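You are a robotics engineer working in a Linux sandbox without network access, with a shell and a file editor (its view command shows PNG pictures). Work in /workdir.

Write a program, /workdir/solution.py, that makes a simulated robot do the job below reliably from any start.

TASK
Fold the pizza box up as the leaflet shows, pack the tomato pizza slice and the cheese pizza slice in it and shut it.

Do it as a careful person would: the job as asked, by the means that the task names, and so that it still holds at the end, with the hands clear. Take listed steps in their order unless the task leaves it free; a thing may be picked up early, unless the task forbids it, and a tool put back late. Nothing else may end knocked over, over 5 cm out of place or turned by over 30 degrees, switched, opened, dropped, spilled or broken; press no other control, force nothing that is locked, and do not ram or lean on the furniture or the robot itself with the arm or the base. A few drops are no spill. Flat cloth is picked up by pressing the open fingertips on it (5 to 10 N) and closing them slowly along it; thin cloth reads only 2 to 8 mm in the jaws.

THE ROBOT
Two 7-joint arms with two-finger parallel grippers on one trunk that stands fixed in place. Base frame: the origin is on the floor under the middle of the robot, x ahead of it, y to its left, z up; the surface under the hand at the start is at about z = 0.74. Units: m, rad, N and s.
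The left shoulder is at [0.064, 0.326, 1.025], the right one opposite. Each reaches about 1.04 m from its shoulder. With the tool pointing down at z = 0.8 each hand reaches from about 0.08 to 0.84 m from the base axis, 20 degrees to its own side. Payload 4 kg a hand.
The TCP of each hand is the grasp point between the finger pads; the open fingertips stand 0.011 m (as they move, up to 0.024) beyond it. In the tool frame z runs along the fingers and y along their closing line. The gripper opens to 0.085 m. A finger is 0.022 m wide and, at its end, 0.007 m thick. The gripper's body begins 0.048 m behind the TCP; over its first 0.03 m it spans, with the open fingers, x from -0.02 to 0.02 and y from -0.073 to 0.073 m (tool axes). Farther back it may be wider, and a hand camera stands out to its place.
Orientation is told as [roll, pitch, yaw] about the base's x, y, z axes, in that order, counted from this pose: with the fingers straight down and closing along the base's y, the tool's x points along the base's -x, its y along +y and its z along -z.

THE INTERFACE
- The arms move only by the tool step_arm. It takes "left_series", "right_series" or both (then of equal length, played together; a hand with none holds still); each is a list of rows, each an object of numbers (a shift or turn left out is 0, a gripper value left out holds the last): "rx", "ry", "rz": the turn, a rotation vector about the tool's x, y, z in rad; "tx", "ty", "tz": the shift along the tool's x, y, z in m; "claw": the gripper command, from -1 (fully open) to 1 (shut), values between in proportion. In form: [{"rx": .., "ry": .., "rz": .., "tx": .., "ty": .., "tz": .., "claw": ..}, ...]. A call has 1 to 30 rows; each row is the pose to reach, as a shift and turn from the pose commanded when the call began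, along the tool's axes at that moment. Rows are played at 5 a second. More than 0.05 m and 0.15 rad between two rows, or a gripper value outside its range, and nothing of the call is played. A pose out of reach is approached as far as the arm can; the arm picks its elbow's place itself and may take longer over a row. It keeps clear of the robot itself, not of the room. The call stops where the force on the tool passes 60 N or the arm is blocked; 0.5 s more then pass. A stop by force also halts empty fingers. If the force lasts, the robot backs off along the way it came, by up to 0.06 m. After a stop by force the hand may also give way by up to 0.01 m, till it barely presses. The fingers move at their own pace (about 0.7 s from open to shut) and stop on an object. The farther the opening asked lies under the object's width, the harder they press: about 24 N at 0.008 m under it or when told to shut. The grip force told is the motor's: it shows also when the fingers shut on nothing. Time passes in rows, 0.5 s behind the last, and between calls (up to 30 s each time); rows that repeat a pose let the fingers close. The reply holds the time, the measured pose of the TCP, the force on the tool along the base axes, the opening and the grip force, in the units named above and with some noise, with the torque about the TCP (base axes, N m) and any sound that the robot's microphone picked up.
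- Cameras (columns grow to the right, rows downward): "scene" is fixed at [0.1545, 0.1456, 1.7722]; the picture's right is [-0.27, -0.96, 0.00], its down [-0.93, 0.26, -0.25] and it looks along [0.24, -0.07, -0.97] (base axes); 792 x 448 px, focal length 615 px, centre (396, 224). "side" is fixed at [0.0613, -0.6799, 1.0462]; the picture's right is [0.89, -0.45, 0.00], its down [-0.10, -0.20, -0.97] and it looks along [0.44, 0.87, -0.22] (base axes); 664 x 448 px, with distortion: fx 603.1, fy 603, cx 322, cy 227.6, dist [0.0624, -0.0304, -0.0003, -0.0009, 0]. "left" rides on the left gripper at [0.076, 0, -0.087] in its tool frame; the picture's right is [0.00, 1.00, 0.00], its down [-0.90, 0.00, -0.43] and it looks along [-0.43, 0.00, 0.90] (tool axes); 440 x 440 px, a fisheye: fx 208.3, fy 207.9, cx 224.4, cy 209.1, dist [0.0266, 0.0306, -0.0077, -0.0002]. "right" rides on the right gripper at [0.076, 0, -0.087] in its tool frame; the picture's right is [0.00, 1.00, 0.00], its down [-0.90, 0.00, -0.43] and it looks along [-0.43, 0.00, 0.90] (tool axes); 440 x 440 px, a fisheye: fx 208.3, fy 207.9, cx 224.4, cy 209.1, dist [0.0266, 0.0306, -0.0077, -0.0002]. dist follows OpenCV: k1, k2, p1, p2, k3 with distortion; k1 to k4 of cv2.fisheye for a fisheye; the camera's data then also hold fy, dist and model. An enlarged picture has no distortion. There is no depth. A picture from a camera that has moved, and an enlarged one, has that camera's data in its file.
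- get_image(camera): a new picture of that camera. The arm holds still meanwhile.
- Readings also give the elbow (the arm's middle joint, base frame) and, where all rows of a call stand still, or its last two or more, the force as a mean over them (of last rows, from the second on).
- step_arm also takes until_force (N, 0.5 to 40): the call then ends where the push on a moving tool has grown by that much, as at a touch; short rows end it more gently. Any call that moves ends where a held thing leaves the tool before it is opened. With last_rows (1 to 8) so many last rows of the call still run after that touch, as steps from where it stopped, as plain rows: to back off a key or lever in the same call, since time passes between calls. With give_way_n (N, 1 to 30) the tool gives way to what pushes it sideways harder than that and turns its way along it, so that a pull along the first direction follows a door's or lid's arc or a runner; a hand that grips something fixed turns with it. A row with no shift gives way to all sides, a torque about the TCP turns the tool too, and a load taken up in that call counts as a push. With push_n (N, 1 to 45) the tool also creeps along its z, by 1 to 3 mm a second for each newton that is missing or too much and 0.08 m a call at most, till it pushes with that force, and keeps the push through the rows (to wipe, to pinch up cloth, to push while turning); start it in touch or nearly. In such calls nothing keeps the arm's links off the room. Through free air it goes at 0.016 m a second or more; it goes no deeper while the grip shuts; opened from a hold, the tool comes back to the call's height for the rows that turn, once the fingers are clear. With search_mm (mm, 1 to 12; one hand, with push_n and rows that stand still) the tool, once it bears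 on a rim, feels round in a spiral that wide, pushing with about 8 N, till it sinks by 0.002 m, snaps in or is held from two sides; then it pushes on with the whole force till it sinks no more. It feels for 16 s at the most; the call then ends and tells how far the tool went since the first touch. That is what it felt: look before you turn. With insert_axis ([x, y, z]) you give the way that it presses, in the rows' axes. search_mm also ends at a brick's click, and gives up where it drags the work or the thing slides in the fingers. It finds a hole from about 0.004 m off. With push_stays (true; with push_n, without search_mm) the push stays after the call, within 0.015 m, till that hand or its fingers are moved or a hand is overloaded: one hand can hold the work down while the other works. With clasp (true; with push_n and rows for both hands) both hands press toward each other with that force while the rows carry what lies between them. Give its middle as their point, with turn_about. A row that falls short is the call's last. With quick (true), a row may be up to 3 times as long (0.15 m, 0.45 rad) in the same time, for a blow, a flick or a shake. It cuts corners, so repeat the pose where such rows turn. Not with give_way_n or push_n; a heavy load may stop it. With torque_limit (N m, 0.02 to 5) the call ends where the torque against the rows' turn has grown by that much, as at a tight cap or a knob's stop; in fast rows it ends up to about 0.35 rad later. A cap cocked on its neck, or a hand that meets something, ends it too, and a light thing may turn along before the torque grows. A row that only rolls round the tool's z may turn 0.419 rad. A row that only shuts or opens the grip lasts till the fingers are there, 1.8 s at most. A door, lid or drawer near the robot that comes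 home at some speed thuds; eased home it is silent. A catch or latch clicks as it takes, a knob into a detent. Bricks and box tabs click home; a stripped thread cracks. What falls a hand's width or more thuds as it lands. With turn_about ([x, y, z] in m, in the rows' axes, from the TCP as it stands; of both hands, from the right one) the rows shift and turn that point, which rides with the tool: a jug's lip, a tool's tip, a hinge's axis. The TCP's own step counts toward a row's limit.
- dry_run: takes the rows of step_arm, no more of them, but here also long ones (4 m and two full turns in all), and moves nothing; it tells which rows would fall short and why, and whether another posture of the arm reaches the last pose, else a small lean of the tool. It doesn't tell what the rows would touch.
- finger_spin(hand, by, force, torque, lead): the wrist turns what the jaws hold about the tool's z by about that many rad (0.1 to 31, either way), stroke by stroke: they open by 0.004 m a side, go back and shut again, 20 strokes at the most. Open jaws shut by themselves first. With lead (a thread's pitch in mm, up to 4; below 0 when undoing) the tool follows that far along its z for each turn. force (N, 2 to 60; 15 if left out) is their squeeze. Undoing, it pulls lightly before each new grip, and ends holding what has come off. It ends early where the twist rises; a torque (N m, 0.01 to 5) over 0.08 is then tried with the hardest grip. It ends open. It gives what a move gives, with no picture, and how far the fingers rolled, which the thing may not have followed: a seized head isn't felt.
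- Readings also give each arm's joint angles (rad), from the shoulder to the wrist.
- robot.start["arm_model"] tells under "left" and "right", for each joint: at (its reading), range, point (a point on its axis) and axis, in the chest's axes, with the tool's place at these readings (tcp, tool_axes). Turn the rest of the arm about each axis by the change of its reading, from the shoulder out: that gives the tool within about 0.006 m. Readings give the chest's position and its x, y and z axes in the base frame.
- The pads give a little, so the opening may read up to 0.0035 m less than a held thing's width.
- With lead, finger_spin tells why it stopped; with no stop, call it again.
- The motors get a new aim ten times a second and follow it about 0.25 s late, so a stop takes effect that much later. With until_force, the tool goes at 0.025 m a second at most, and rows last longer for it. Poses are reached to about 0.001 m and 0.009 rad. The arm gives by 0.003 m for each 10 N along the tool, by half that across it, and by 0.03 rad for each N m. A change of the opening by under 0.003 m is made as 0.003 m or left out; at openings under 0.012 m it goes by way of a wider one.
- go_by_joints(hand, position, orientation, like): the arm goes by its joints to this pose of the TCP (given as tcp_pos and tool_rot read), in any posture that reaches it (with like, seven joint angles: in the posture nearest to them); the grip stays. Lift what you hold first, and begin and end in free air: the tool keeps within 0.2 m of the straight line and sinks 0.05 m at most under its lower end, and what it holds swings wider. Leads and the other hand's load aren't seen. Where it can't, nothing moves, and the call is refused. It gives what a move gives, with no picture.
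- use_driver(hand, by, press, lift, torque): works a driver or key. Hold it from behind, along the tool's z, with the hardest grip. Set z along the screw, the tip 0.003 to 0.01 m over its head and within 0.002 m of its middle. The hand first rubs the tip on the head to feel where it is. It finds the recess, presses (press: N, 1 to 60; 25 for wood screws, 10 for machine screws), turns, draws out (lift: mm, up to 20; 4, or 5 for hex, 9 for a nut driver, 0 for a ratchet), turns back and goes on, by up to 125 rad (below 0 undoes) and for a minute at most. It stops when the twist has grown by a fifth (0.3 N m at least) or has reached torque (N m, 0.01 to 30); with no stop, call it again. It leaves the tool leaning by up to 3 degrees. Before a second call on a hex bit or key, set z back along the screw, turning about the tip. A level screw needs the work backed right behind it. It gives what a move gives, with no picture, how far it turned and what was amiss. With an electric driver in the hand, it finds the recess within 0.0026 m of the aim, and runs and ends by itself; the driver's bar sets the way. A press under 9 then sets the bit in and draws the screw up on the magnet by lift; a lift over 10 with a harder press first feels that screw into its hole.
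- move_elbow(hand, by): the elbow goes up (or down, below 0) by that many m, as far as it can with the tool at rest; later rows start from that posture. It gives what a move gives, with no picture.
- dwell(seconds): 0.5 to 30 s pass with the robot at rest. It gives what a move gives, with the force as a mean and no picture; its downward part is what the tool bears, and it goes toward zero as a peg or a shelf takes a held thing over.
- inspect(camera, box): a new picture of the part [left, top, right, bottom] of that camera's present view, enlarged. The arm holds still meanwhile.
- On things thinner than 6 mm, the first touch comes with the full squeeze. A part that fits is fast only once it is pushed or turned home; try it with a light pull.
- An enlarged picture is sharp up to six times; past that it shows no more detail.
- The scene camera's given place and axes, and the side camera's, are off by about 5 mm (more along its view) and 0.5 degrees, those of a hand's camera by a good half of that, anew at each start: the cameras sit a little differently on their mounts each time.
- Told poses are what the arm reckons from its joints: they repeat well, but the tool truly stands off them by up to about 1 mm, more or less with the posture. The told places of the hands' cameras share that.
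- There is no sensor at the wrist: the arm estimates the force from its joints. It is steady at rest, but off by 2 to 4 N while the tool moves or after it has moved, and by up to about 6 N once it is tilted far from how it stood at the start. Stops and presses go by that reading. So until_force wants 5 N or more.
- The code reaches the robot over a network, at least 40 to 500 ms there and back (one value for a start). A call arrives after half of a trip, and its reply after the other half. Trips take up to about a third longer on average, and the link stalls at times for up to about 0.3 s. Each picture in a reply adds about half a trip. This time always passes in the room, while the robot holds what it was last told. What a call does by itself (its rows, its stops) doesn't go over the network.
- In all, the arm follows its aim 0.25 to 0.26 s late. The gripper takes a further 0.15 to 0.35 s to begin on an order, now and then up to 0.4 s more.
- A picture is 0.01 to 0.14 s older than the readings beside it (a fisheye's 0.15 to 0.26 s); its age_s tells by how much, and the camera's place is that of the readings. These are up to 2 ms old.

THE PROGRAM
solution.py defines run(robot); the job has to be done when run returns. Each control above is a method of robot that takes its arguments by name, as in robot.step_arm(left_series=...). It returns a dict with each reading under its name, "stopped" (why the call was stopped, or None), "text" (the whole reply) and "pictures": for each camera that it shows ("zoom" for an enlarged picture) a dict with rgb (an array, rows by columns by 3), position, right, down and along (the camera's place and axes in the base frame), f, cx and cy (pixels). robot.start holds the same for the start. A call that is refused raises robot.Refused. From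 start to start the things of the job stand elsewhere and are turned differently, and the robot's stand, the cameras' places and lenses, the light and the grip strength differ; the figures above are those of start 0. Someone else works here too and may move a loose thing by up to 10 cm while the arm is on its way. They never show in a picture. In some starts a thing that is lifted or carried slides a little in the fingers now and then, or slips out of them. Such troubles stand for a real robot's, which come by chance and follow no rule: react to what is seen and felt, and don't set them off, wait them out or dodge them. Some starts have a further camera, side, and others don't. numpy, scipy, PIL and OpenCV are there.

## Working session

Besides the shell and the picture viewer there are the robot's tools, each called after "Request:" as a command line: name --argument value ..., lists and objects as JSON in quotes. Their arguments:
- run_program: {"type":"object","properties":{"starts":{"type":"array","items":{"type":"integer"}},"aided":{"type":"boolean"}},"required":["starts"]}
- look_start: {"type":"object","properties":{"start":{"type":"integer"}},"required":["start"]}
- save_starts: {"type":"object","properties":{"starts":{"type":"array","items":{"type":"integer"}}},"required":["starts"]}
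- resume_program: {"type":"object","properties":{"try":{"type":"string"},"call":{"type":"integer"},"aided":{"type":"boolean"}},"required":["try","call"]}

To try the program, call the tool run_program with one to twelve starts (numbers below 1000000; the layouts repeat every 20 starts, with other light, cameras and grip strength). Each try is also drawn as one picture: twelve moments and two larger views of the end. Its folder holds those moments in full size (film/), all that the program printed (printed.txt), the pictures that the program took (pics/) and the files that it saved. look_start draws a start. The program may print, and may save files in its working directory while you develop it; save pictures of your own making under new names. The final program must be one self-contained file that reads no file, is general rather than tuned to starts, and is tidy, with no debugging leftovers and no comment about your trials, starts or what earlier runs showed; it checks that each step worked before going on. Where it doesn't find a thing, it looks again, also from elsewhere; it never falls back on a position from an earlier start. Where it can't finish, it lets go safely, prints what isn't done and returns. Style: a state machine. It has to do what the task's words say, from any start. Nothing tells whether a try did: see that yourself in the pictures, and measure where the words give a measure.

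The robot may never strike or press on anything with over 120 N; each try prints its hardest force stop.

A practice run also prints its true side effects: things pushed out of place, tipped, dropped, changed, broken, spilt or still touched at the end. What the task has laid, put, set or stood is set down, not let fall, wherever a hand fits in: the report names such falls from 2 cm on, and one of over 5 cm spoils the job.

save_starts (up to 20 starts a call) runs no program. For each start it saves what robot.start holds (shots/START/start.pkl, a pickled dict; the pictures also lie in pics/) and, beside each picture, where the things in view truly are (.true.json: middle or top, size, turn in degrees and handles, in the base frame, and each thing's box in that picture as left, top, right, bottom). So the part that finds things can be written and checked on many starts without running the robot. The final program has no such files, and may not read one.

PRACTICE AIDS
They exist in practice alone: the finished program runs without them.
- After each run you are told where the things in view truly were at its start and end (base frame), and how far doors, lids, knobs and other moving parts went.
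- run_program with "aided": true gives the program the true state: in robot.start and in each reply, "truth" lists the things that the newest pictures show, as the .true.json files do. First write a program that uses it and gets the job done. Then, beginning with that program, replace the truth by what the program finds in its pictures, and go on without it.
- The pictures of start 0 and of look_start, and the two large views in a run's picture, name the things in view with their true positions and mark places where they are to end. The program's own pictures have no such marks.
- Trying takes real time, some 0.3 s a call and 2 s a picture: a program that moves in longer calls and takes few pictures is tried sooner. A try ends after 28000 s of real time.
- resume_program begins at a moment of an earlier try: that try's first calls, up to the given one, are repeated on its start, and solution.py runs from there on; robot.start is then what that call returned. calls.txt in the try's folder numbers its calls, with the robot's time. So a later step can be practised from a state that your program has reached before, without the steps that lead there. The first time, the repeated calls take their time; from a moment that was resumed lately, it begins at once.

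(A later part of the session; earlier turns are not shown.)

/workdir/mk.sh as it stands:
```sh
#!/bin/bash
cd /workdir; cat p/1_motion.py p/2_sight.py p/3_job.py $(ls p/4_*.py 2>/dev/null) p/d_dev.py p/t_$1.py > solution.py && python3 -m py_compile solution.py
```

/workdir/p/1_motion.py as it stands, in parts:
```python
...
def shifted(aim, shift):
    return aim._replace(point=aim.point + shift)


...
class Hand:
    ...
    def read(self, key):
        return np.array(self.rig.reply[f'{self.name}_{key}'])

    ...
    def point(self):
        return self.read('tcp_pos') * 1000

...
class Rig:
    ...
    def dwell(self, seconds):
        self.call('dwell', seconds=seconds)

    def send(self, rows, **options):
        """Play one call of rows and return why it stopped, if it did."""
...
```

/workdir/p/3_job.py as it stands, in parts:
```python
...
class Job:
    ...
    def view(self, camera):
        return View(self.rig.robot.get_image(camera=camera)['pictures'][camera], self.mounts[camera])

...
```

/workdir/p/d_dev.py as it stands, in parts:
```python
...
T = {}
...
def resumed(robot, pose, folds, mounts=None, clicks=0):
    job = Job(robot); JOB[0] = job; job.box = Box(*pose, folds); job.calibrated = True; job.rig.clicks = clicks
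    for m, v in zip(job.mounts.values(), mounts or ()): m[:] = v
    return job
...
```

Request:
resume_program --try "045_start28" --call 423 --aided true

```text
start 28: the program ran to its end; ended at 897 s after 31 calls; force stops 0; side effects: pz cheese broken; pz cheese is still touched; picture: runs/048_start28/film.png
truly, at the start (base frame, m): pizza box middle [0.469, 0.232, 0.741], turned 5.0 degrees; tomato pizza slice middle [0.363, -0.082, 0.757], turned -21.0 degrees; pizza box inside top [0.468, 0.233, 0.743], turned 5.0 degrees; cheese pizza slice middle [0.445, -0.113, 0.757], turned -21.0 degrees; clear pane middle [0.473, -0.25, 0.794], turned 0.0 degrees; pizza box back wall middle [0.459, 0.342, 0.741], turned to -0.0 degrees (shut 90.0, open 0.0); pizza box lid middle [0.449, 0.447, 0.741], turned to -0.0 degrees (shut 90.0, open 0.0); pizza box right back ear middle [0.564, 0.351, 0.741], turned to 0.0 degrees (shut 90.0, open 0.0); pizza box right lid wing middle [0.544, 0.459, 0.741], turned to 0.0 degrees (shut 90.0, open 0.0); pizza box left lid wing middle [0.354, 0.442, 0.741], turned to 0.0 degrees (shut 90.0, open 0.0); pizza box left back ear middle [0.354, 0.332, 0.741], turned to 0.0 degrees (shut 90.0, open 0.0); pizza board middle [0.404, -0.098, 0.744], turned -111.0 degrees; pane holder middle [0.473, -0.28, 0.752], turned 0.0 degrees; pizza box lid flap middle [0.44, 0.548, 0.741], turned to 0.0 degrees (shut 90.0, open 0.0); yellow sign middle [0.473, -0.31, 0.765], turned 0.0 degrees; pizza box right side middle [0.574, 0.241, 0.741], turned to 0.0 degrees (shut 90.0, open 0.0)
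truly, at the end (base frame, m): pizza box middle [0.415, 0.132, 0.741], turned 2.0 degrees; tomato pizza slice middle [0.45, 0.132, 0.752], turned 2.0 degrees; pizza box inside top [0.415, 0.133, 0.743], turned 2.0 degrees; cheese pizza slice middle [0.445, -0.114, 0.802], turned -20.0 degrees; pizza board middle [0.404, -0.098, 0.744], turned -111.0 degrees; clear pane middle [0.473, -0.25, 0.794], turned 0.0 degrees; pizza box lid flap middle [0.405, 0.402, 0.864], turned to 63.7 degrees (shut 90.0, open 0.0); pizza box lid middle [0.408, 0.331, 0.805], turned to -0.9 degrees (shut 90.0, open 0.0); pizza box left lid wing middle [0.334, 0.322, 0.822], turned to 97.3 degrees (shut 90.0, open 0.0); pizza box right lid wing middle [0.483, 0.328, 0.822], turned to 98.1 degrees (shut 90.0, open 0.0); pizza box wall top middle [0.418, 0.048, 0.79], turned to 84.5 degrees (shut 90.0, open 0.0); pizza box front wall middle [0.418, 0.045, 0.766], turned to 89.4 degrees (shut 90.0, open 0.0); pizza box right front ear middle [0.471, 0.05, 0.766], turned to 89.6 degrees (shut 90.0, open 0.0); pizza box inner wall middle [0.418, 0.052, 0.766], turned to 94.6 degrees (shut 90.0, open 0.0); pane holder middle [0.473, -0.28, 0.752], turned 0.0 degrees; pizza box left front ear middle [0.366, 0.046, 0.766], turned to 89.6 degrees (shut 90.0, open 0.0)
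truly, parts that move: pizza box back wall turns from 90 (shut) to 0 (open) degrees: -0 at the start, -1.5 to 83.8 on the way, 29.8 at the end; pizza box lid turns from 90 (shut) to 0 (open) degrees: -0 at the start, -1.4 to 0.1 on the way, -0.9 at the end; pizza box right back ear turns from 90 (shut) to 0 (open) degrees: 0 at the start, -32.9 to 147.3 on the way, 83.8 at the end; pizza box right lid wing turns from 90 (shut) to 0 (open) degrees: 0 at the start, 0 to 163.8 on the way, 98.1 at the end; pizza box left lid wing turns from 90 (shut) to 0 (open) degrees: 0 at the start, 0 to 162.4 on the way, 97.3 at the end; pizza box left back ear turns from 90 (shut) to 0 (open) degrees: 0 at the start, -28.3 to 148.4 on the way, 87.3 at the end; pizza box lid flap turns from 90 (shut) to 0 (open) degrees: 0 at the start, 0 to 108.6 on the way, 63.7 at the end; pizza box right side turns from 90 (shut) to 0 (open) degrees: 0 at the start, 0 to 147.9 on the way, 89 at the end
time: 849.0
left_tcp_pos: [0.4089, 0.2873, 0.9512]
left_tool_rot: [-0.002, -0.001, -1.541]
left_wrist_force: [0.9, -0.2, -0.2]
left_ft_torque: [0.11, 0.1, 0.02]
left_opening: 0.0853
left_gripper_force: 0.0
left_joint angles: [-0.747, 0.471, -1.199, 1.918, -2.648, -1.094, 0.887]
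left_elbow: [0.19, 0.463, 1.402]
right_tcp_pos: [0.4448, -0.1121, 0.7961]
right_tool_rot: [-0.002, 0.002, 1.22]
right_wrist_force: [-1.5, 0.2, 1.5]
right_ft_torque: [-0.08, -0.21, -0.01]
right_opening: 0.0704
right_gripper_force: 0.0
right_joint angles: [0.01, 0.826, -0.798, 1.834, -2.351, -0.834, 0.005]
right_elbow: [0.3661, -0.3339, 1.3142]
right joints allow a turn about the tool's z of: [3.665, -3.316]
chest position: [-0.0001, 0.0, 1.0249]
chest axes: [[1.0, 0.0, 0.0], [0.0, 1.0, 0.0], [0.0, 0.0, 1.0]]
56 w56.4 f0.1 F[ 0.2 -0.5  0.3] | w56.4 f0.2 F[ 0.  -0.5  0.4] | w56.4 f0.0 F[ 0.2 -0.4  0.4] | w56.4 f0.1 F[ 0.2 -0.4  0.4] | w56.4 f0.0 F[ 0.3 -0.4  0.3] None
52 w52.4 f0.5 F[0.2 0.7 1.3] | w52.4 f0.7 F[0.2 0.9 0.9] | w52.4 f0.1 F[0.1 0.9 1.2] | w52.4 f0.1 F[-0.3  0.9  1. ] | w52.4 f0.0 F[-0.1  1.   1.1] None
49 w48.3 f1.4 F[-0.3  0.9  1.4] | w48.3 f1.4 F[-0.2  0.7  1.7] | w48.3 f1.6 F[-0.1  0.5  1.7] | w48.3 f1.3 F[-0.3  0.8  1.6] | w48.3 f1.7 F[-0.2  0.7  1.5] None
46 w46.2 f2.0 F[-0.4  0.8  1.4] | w46.2 f2.9 F[-0.3  0.8  1.5] | w46.2 f2.9 F[-0.3  0.7  1.4] | w46.2 f2.2 F[-0.4  0.7  1.5] | w46.2 f2.7 F[-0.3  0.7  1.4] None
   STOP  stopped in row 5 (right hand): the held thing left the tool; the commanded pose is now the measured one
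43 w44.5 f1.6 F[-0.4  0.6  0.6] | w46.9 f1.5 F[-0.3  0.8  0.8] | w43.9 f1.9 F[-0.5  0.8  1.3] | w43.9 f2.0 F[-0.4  0.9  1.1] | w43.9 f2.4 F[-0.4  0.8  1.3] stopped in row 5 (right hand): the held thing left the tool; the commanded pose is now the measured one
20 w43.5 f2.2 F[ 0.1  0.9 -0.4] None [0.445, -0.113, 0.761]
30 w43.5 f1.5 F[ 0.5 -0.1 -0.4] None [0.444, -0.114, 0.772]
60 w43.5 f1.4 F[ 0.6 -0.1 -1.3] None [0.445, -0.114, 0.802]
```

```bash
cd /workdir && cat > p/t_b.py <<'E'
def run(robot):
    job = resumed(robot, (401, 107.6, 3.7), {})
    R = job.right
    def st(): return f'w{R.opening:.1f} f{R.read("gripper_force")} F{R.read("wrist_force")}'
    print(st(), R.point)
    for k in range(6): job.rig.dwell(0.5); print(st())
    job.view('right'); print(T.get('cheese pizza slice'))
E
./mk.sh b; grep -n "grasp\|soft\|dent" -r /workdir/*.md /workdir/notes* 2>/dev/null | head
```

```text
/workdir/NOTES.md:19:- creases: elastic to ~15deg (M~0.15Nm) then soften -> bending localises. Strut lift (pad tip edge on card end face) only bends the LAST crease. holder slips at 17N per 30N normal
/workdir/NOTES.md:29:- layouts 3,5,6,7,11,13,17,19: blank's near edge at/over table edge; clear lid 8mm from flap end in 8,16. Plan lid: L1 left pinches front wall & tilts box 70deg (table creases back wall), normalise pose; right holds (pinch); left grasp-twists wings with lid upright, then flap; pack; close
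/workdir/NOTES.md:35:- run038: slice soft: force .8N@50, 2.4N@47 (holds). at X=+-37 gripper touches something (side wall top?) when tip z<9 -> grip higher (tip 7 over slice bottom), X=+-35
```

Request:
resume_program --try "045_start31" --call 351 --aided true

```text
start 31: the program ran to its end; ended at 744 s after 7 calls; force stops 0; side effects: cheese pizza slice was let fall 4 cm into its place; picture: runs/049_start31/film.png
truly, at the start (base frame, m): pizza box middle [0.353, 0.119, 0.741], turned 11.0 degrees; tomato pizza slice middle [0.536, -0.178, 0.757], turned 108.0 degrees; pizza box inside top [0.352, 0.121, 0.743], turned 11.0 degrees; cheese pizza slice middle [0.509, -0.094, 0.757], turned 108.0 degrees; clear pane middle [0.423, -0.3, 0.794], turned 0.0 degrees; pizza box right back ear middle [0.435, 0.248, 0.741], turned to 0.0 degrees (shut 90.0, open 0.0); leaflet middle [0.713, 0.268, 0.873], turned -71.0 degrees; pizza box right side middle [0.456, 0.14, 0.741], turned to 0.0 degrees (shut 90.0, open 0.0); pizza board middle [0.522, -0.136, 0.744], turned 18.0 degrees; pizza box right lid wing middle [0.404, 0.353, 0.741], turned to 0.0 degrees (shut 90.0, open 0.0); pizza box back wall middle [0.331, 0.228, 0.741], turned to -0.0 degrees (shut 90.0, open 0.0); pane holder middle [0.423, -0.33, 0.752], turned 0.0 degrees; yellow sign middle [0.423, -0.36, 0.765], turned 0.0 degrees; pizza box right front ear middle [0.478, 0.03, 0.741], turned to -0.0 degrees (shut 90.0, open 0.0); pizza box lid middle [0.31, 0.331, 0.741], turned to -0.0 degrees (shut 90.0, open 0.0); pizza box front wall middle [0.375, 0.011, 0.741], turned to -0.0 degrees (shut 90.0, open 0.0)
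truly, at the end (base frame, m): pizza box middle [0.401, 0.107, 0.741], turned 4.0 degrees; tomato pizza slice middle [0.436, 0.109, 0.752], turned -177.0 degrees; pizza box inside top [0.401, 0.108, 0.743], turned 4.0 degrees; cheese pizza slice middle [0.509, -0.094, 0.757], turned 108.0 degrees; pizza board middle [0.522, -0.136, 0.744], turned 18.0 degrees; pizza box lid flap middle [0.383, 0.375, 0.865], turned to 65.3 degrees (shut 90.0, open 0.0); pizza box right front ear middle [0.459, 0.027, 0.766], turned to 89.6 degrees (shut 90.0, open 0.0); pizza box lid middle [0.388, 0.306, 0.805], turned to -0.8 degrees (shut 90.0, open 0.0); pizza box right lid wing middle [0.462, 0.304, 0.823], turned to 98.9 degrees (shut 90.0, open 0.0); pizza box left lid wing middle [0.315, 0.294, 0.823], turned to 100.6 degrees (shut 90.0, open 0.0); pizza box wall top middle [0.407, 0.023, 0.79], turned to 86.4 degrees (shut 90.0, open 0.0); pizza box front wall middle [0.407, 0.02, 0.766], turned to 89.4 degrees (shut 90.0, open 0.0); pizza box inner wall middle [0.406, 0.027, 0.766], turned to 92.8 degrees (shut 90.0, open 0.0); pizza box back wall middle [0.394, 0.214, 0.754], turned to 30.0 degrees (shut 90.0, open 0.0); pizza box left front ear middle [0.354, 0.02, 0.766], turned to 89.6 degrees (shut 90.0, open 0.0); pizza box right back ear middle [0.45, 0.195, 0.766], turned to 86.6 degrees (shut 90.0, open 0.0)
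truly, parts that move: pizza box right back ear turns from 90 (shut) to 0 (open) degrees: 0 at the start, -27.9 to 147.5 on the way, 86.6 at the end; pizza box right side turns from 90 (shut) to 0 (open) degrees: 0 at the start, 0 to 146.7 on the way, 89.1 at the end; pizza box right lid wing turns from 90 (shut) to 0 (open) degrees: 0 at the start, 0 to 165.1 on the way, 98.9 at the end; pizza box back wall turns from 90 (shut) to 0 (open) degrees: -0 at the start, -1.6 to 83.7 on the way, 30 at the end; pizza box right front ear turns from 90 (shut) to 0 (open) degrees: -0 at the start, -27.9 to 147 on the way, 89.6 at the end; pizza box lid turns from 90 (shut) to 0 (open) degrees: -0 at the start, -1.4 to 0.1 on the way, -0.8 at the end; pizza box front wall turns from 90 (shut) to 0 (open) degrees: -0 at the start, -0.1 to 90.6 on the way, 89.4 at the end; pizza box inner wall turns from 90 (shut) to 0 (open) degrees: 0 at the start, 0 to 132.4 on the way, 92.8 at the end
w46.7 f0.0 F[ 2.8  0.5 -1.3] [510.  -93.2 833.6]
w46.7 f0.1 F[ 2.7  0.5 -1.3]
w46.7 f0.1 F[ 2.7  0.4 -1.3]
w46.7 f0.1 F[ 2.8  0.5 -1.4]
w46.7 f0.1 F[ 2.8  0.4 -1.3]
w46.7 f0.1 F[ 2.8  0.4 -1.3]
w46.7 f0.1 F[ 2.8  0.4 -1.4]
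{'name': 'cheese pizza slice', 'centre': [0.509, -0.094, 0.757], 'size': [0.052, 0.125, 0.018], 'yaw': 108.0, 'tilt': 0, 'foot_top_z': [0.748, 0.766]}
```

```bash
cd /workdir; cat > p/t_b.py <<'E'
def run(robot):
    job = resumed(robot, (401, 107.6, 3.7), {})
    R = job.right
    def st(): return f'w{R.opening:.1f} f{R.read("gripper_force")} z{R.point[2]:.0f}'
    R.aim = R.aim._replace(opening=47)
    print(st(), R.point)
    for dz in (5, 5, 10, 10, 10, 10, 10):
        s = job.rig.send({R: [shifted(R.aim, Z * dz)]}); job.view('right'); print(st(), s, T.get('cheese pizza slice', {}).get('centre'))
    for dy in (10, 20, 20, 20, 20):
        s = job.rig.send({R: [shifted(R.aim, Y * dy)]}); job.view('right'); print(st(), s, T.get('cheese pizza slice', {}).get('centre'))
E
./mk.sh b
```

```text
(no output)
```

Request:
resume_program --try "045_start31" --call 350 --aided true

```text
start 31: the program ran to its end; ended at 748 s after 24 calls; force stops 0; side effects: cheese pizza slice was let fall 3 cm into its place; picture: runs/050_start31/film.png
truly, at the start (base frame, m): pizza box middle [0.353, 0.119, 0.741], turned 11.0 degrees; tomato pizza slice middle [0.536, -0.178, 0.757], turned 108.0 degrees; pizza box inside top [0.352, 0.121, 0.743], turned 11.0 degrees; cheese pizza slice middle [0.509, -0.094, 0.757], turned 108.0 degrees; clear pane middle [0.423, -0.3, 0.794], turned 0.0 degrees; pizza box right back ear middle [0.435, 0.248, 0.741], turned to 0.0 degrees (shut 90.0, open 0.0); leaflet middle [0.713, 0.268, 0.873], turned -71.0 degrees; pizza box right side middle [0.456, 0.14, 0.741], turned to 0.0 degrees (shut 90.0, open 0.0); pizza board middle [0.522, -0.136, 0.744], turned 18.0 degrees; pizza box right lid wing middle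 [0.404, 0.353, 0.741], turned to 0.0 degrees (shut 90.0, open 0.0); pizza box back wall middle [0.331, 0.228, 0.741], turned to -0.0 degrees (shut 90.0, open 0.0); pane holder middle [0.423, -0.33, 0.752], turned 0.0 degrees; yellow sign middle [0.423, -0.36, 0.765], turned 0.0 degrees; pizza box right front ear middle [0.478, 0.03, 0.741], turned to -0.0 degrees (shut 90.0, open 0.0); pizza box lid middle [0.31, 0.331, 0.741], turned to -0.0 degrees (shut 90.0, open 0.0); pizza box front wall middle [0.375, 0.011, 0.741], turned to -0.0 degrees (shut 90.0, open 0.0)
truly, at the end (base frame, m): pizza box middle [0.401, 0.107, 0.741], turned 4.0 degrees; tomato pizza slice middle [0.436, 0.109, 0.752], turned -177.0 degrees; pizza box inside top [0.401, 0.108, 0.743], turned 4.0 degrees; cheese pizza slice middle [0.509, -0.096, 0.757], turned 108.0 degrees; pizza box right front ear middle [0.459, 0.027, 0.766], turned to 89.6 degrees (shut 90.0, open 0.0); pizza box wall top middle [0.407, 0.023, 0.79], turned to 86.4 degrees (shut 90.0, open 0.0); pizza box front wall middle [0.407, 0.02, 0.766], turned to 89.4 degrees (shut 90.0, open 0.0); pizza box inner wall middle [0.406, 0.027, 0.766], turned to 92.8 degrees (shut 90.0, open 0.0); pizza box right side middle [0.483, 0.112, 0.766], turned to 89.1 degrees (shut 90.0, open 0.0); pizza box lid flap middle [0.383, 0.375, 0.865], turned to 65.3 degrees (shut 90.0, open 0.0); pizza box lid middle [0.388, 0.306, 0.805], turned to -0.8 degrees (shut 90.0, open 0.0); pizza box right lid wing middle [0.462, 0.304, 0.823], turned to 98.9 degrees (shut 90.0, open 0.0); pizza box left lid wing middle [0.315, 0.294, 0.823], turned to 100.6 degrees (shut 90.0, open 0.0); pizza board middle [0.522, -0.136, 0.744], turned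 18.0 degrees; pizza box left front ear middle [0.354, 0.02, 0.766], turned to 89.6 degrees (shut 90.0, open 0.0); pizza box back wall middle [0.394, 0.214, 0.754], turned to 30.0 degrees (shut 90.0, open 0.0)
truly, parts that move: pizza box right back ear turns from 90 (shut) to 0 (open) degrees: 0 at the start, -27.9 to 147.5 on the way, 86.6 at the end; pizza box right side turns from 90 (shut) to 0 (open) degrees: 0 at the start, 0 to 146.7 on the way, 89.1 at the end; pizza box right lid wing turns from 90 (shut) to 0 (open) degrees: 0 at the start, 0 to 165.1 on the way, 98.9 at the end; pizza box back wall turns from 90 (shut) to 0 (open) degrees: -0 at the start, -1.6 to 83.7 on the way, 30 at the end; pizza box right front ear turns from 90 (shut) to 0 (open) degrees: -0 at the start, -27.9 to 147 on the way, 89.6 at the end; pizza box lid turns from 90 (shut) to 0 (open) degrees: -0 at the start, -1.4 to 0.1 on the way, -0.8 at the end; pizza box front wall turns from 90 (shut) to 0 (open) degrees: -0 at the start, -0.1 to 90.6 on the way, 89.4 at the end; pizza box inner wall turns from 90 (shut) to 0 (open) degrees: 0 at the start, 0 to 132.4 on the way, 92.8 at the end
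w47.6 f1.3 z777 [510.1 -93.  776.6]
w47.6 f2.0 z782 None [0.508, -0.094, 0.762]
w47.6 f1.3 z786 None [0.508, -0.094, 0.766]
w47.6 f1.4 z797 None [0.509, -0.094, 0.777]
w47.6 f1.1 z806 None [0.509, -0.094, 0.787]
w49.3 f4.4 z817 None [0.508, -0.095, 0.789]
   STOP  stopped in row 1 (right hand): the held thing left the tool; the commanded pose is now the measured one
w46.7 f0.1 z826 stopped in row 1 (right hand): the held thing left the tool; the commanded pose is now the measured one [0.509, -0.096, 0.757]
w46.7 f0.1 z837 None [0.509, -0.096, 0.757]
w46.7 f0.1 z836 None [0.509, -0.096, 0.757]
w46.7 f0.0 z836 None [0.509, -0.096, 0.757]
w46.7 f0.2 z837 None [0.509, -0.096, 0.757]
w46.7 f0.0 z836 None [0.509, -0.096, 0.757]
w46.7 f0.1 z836 None [0.509, -0.096, 0.757]
```

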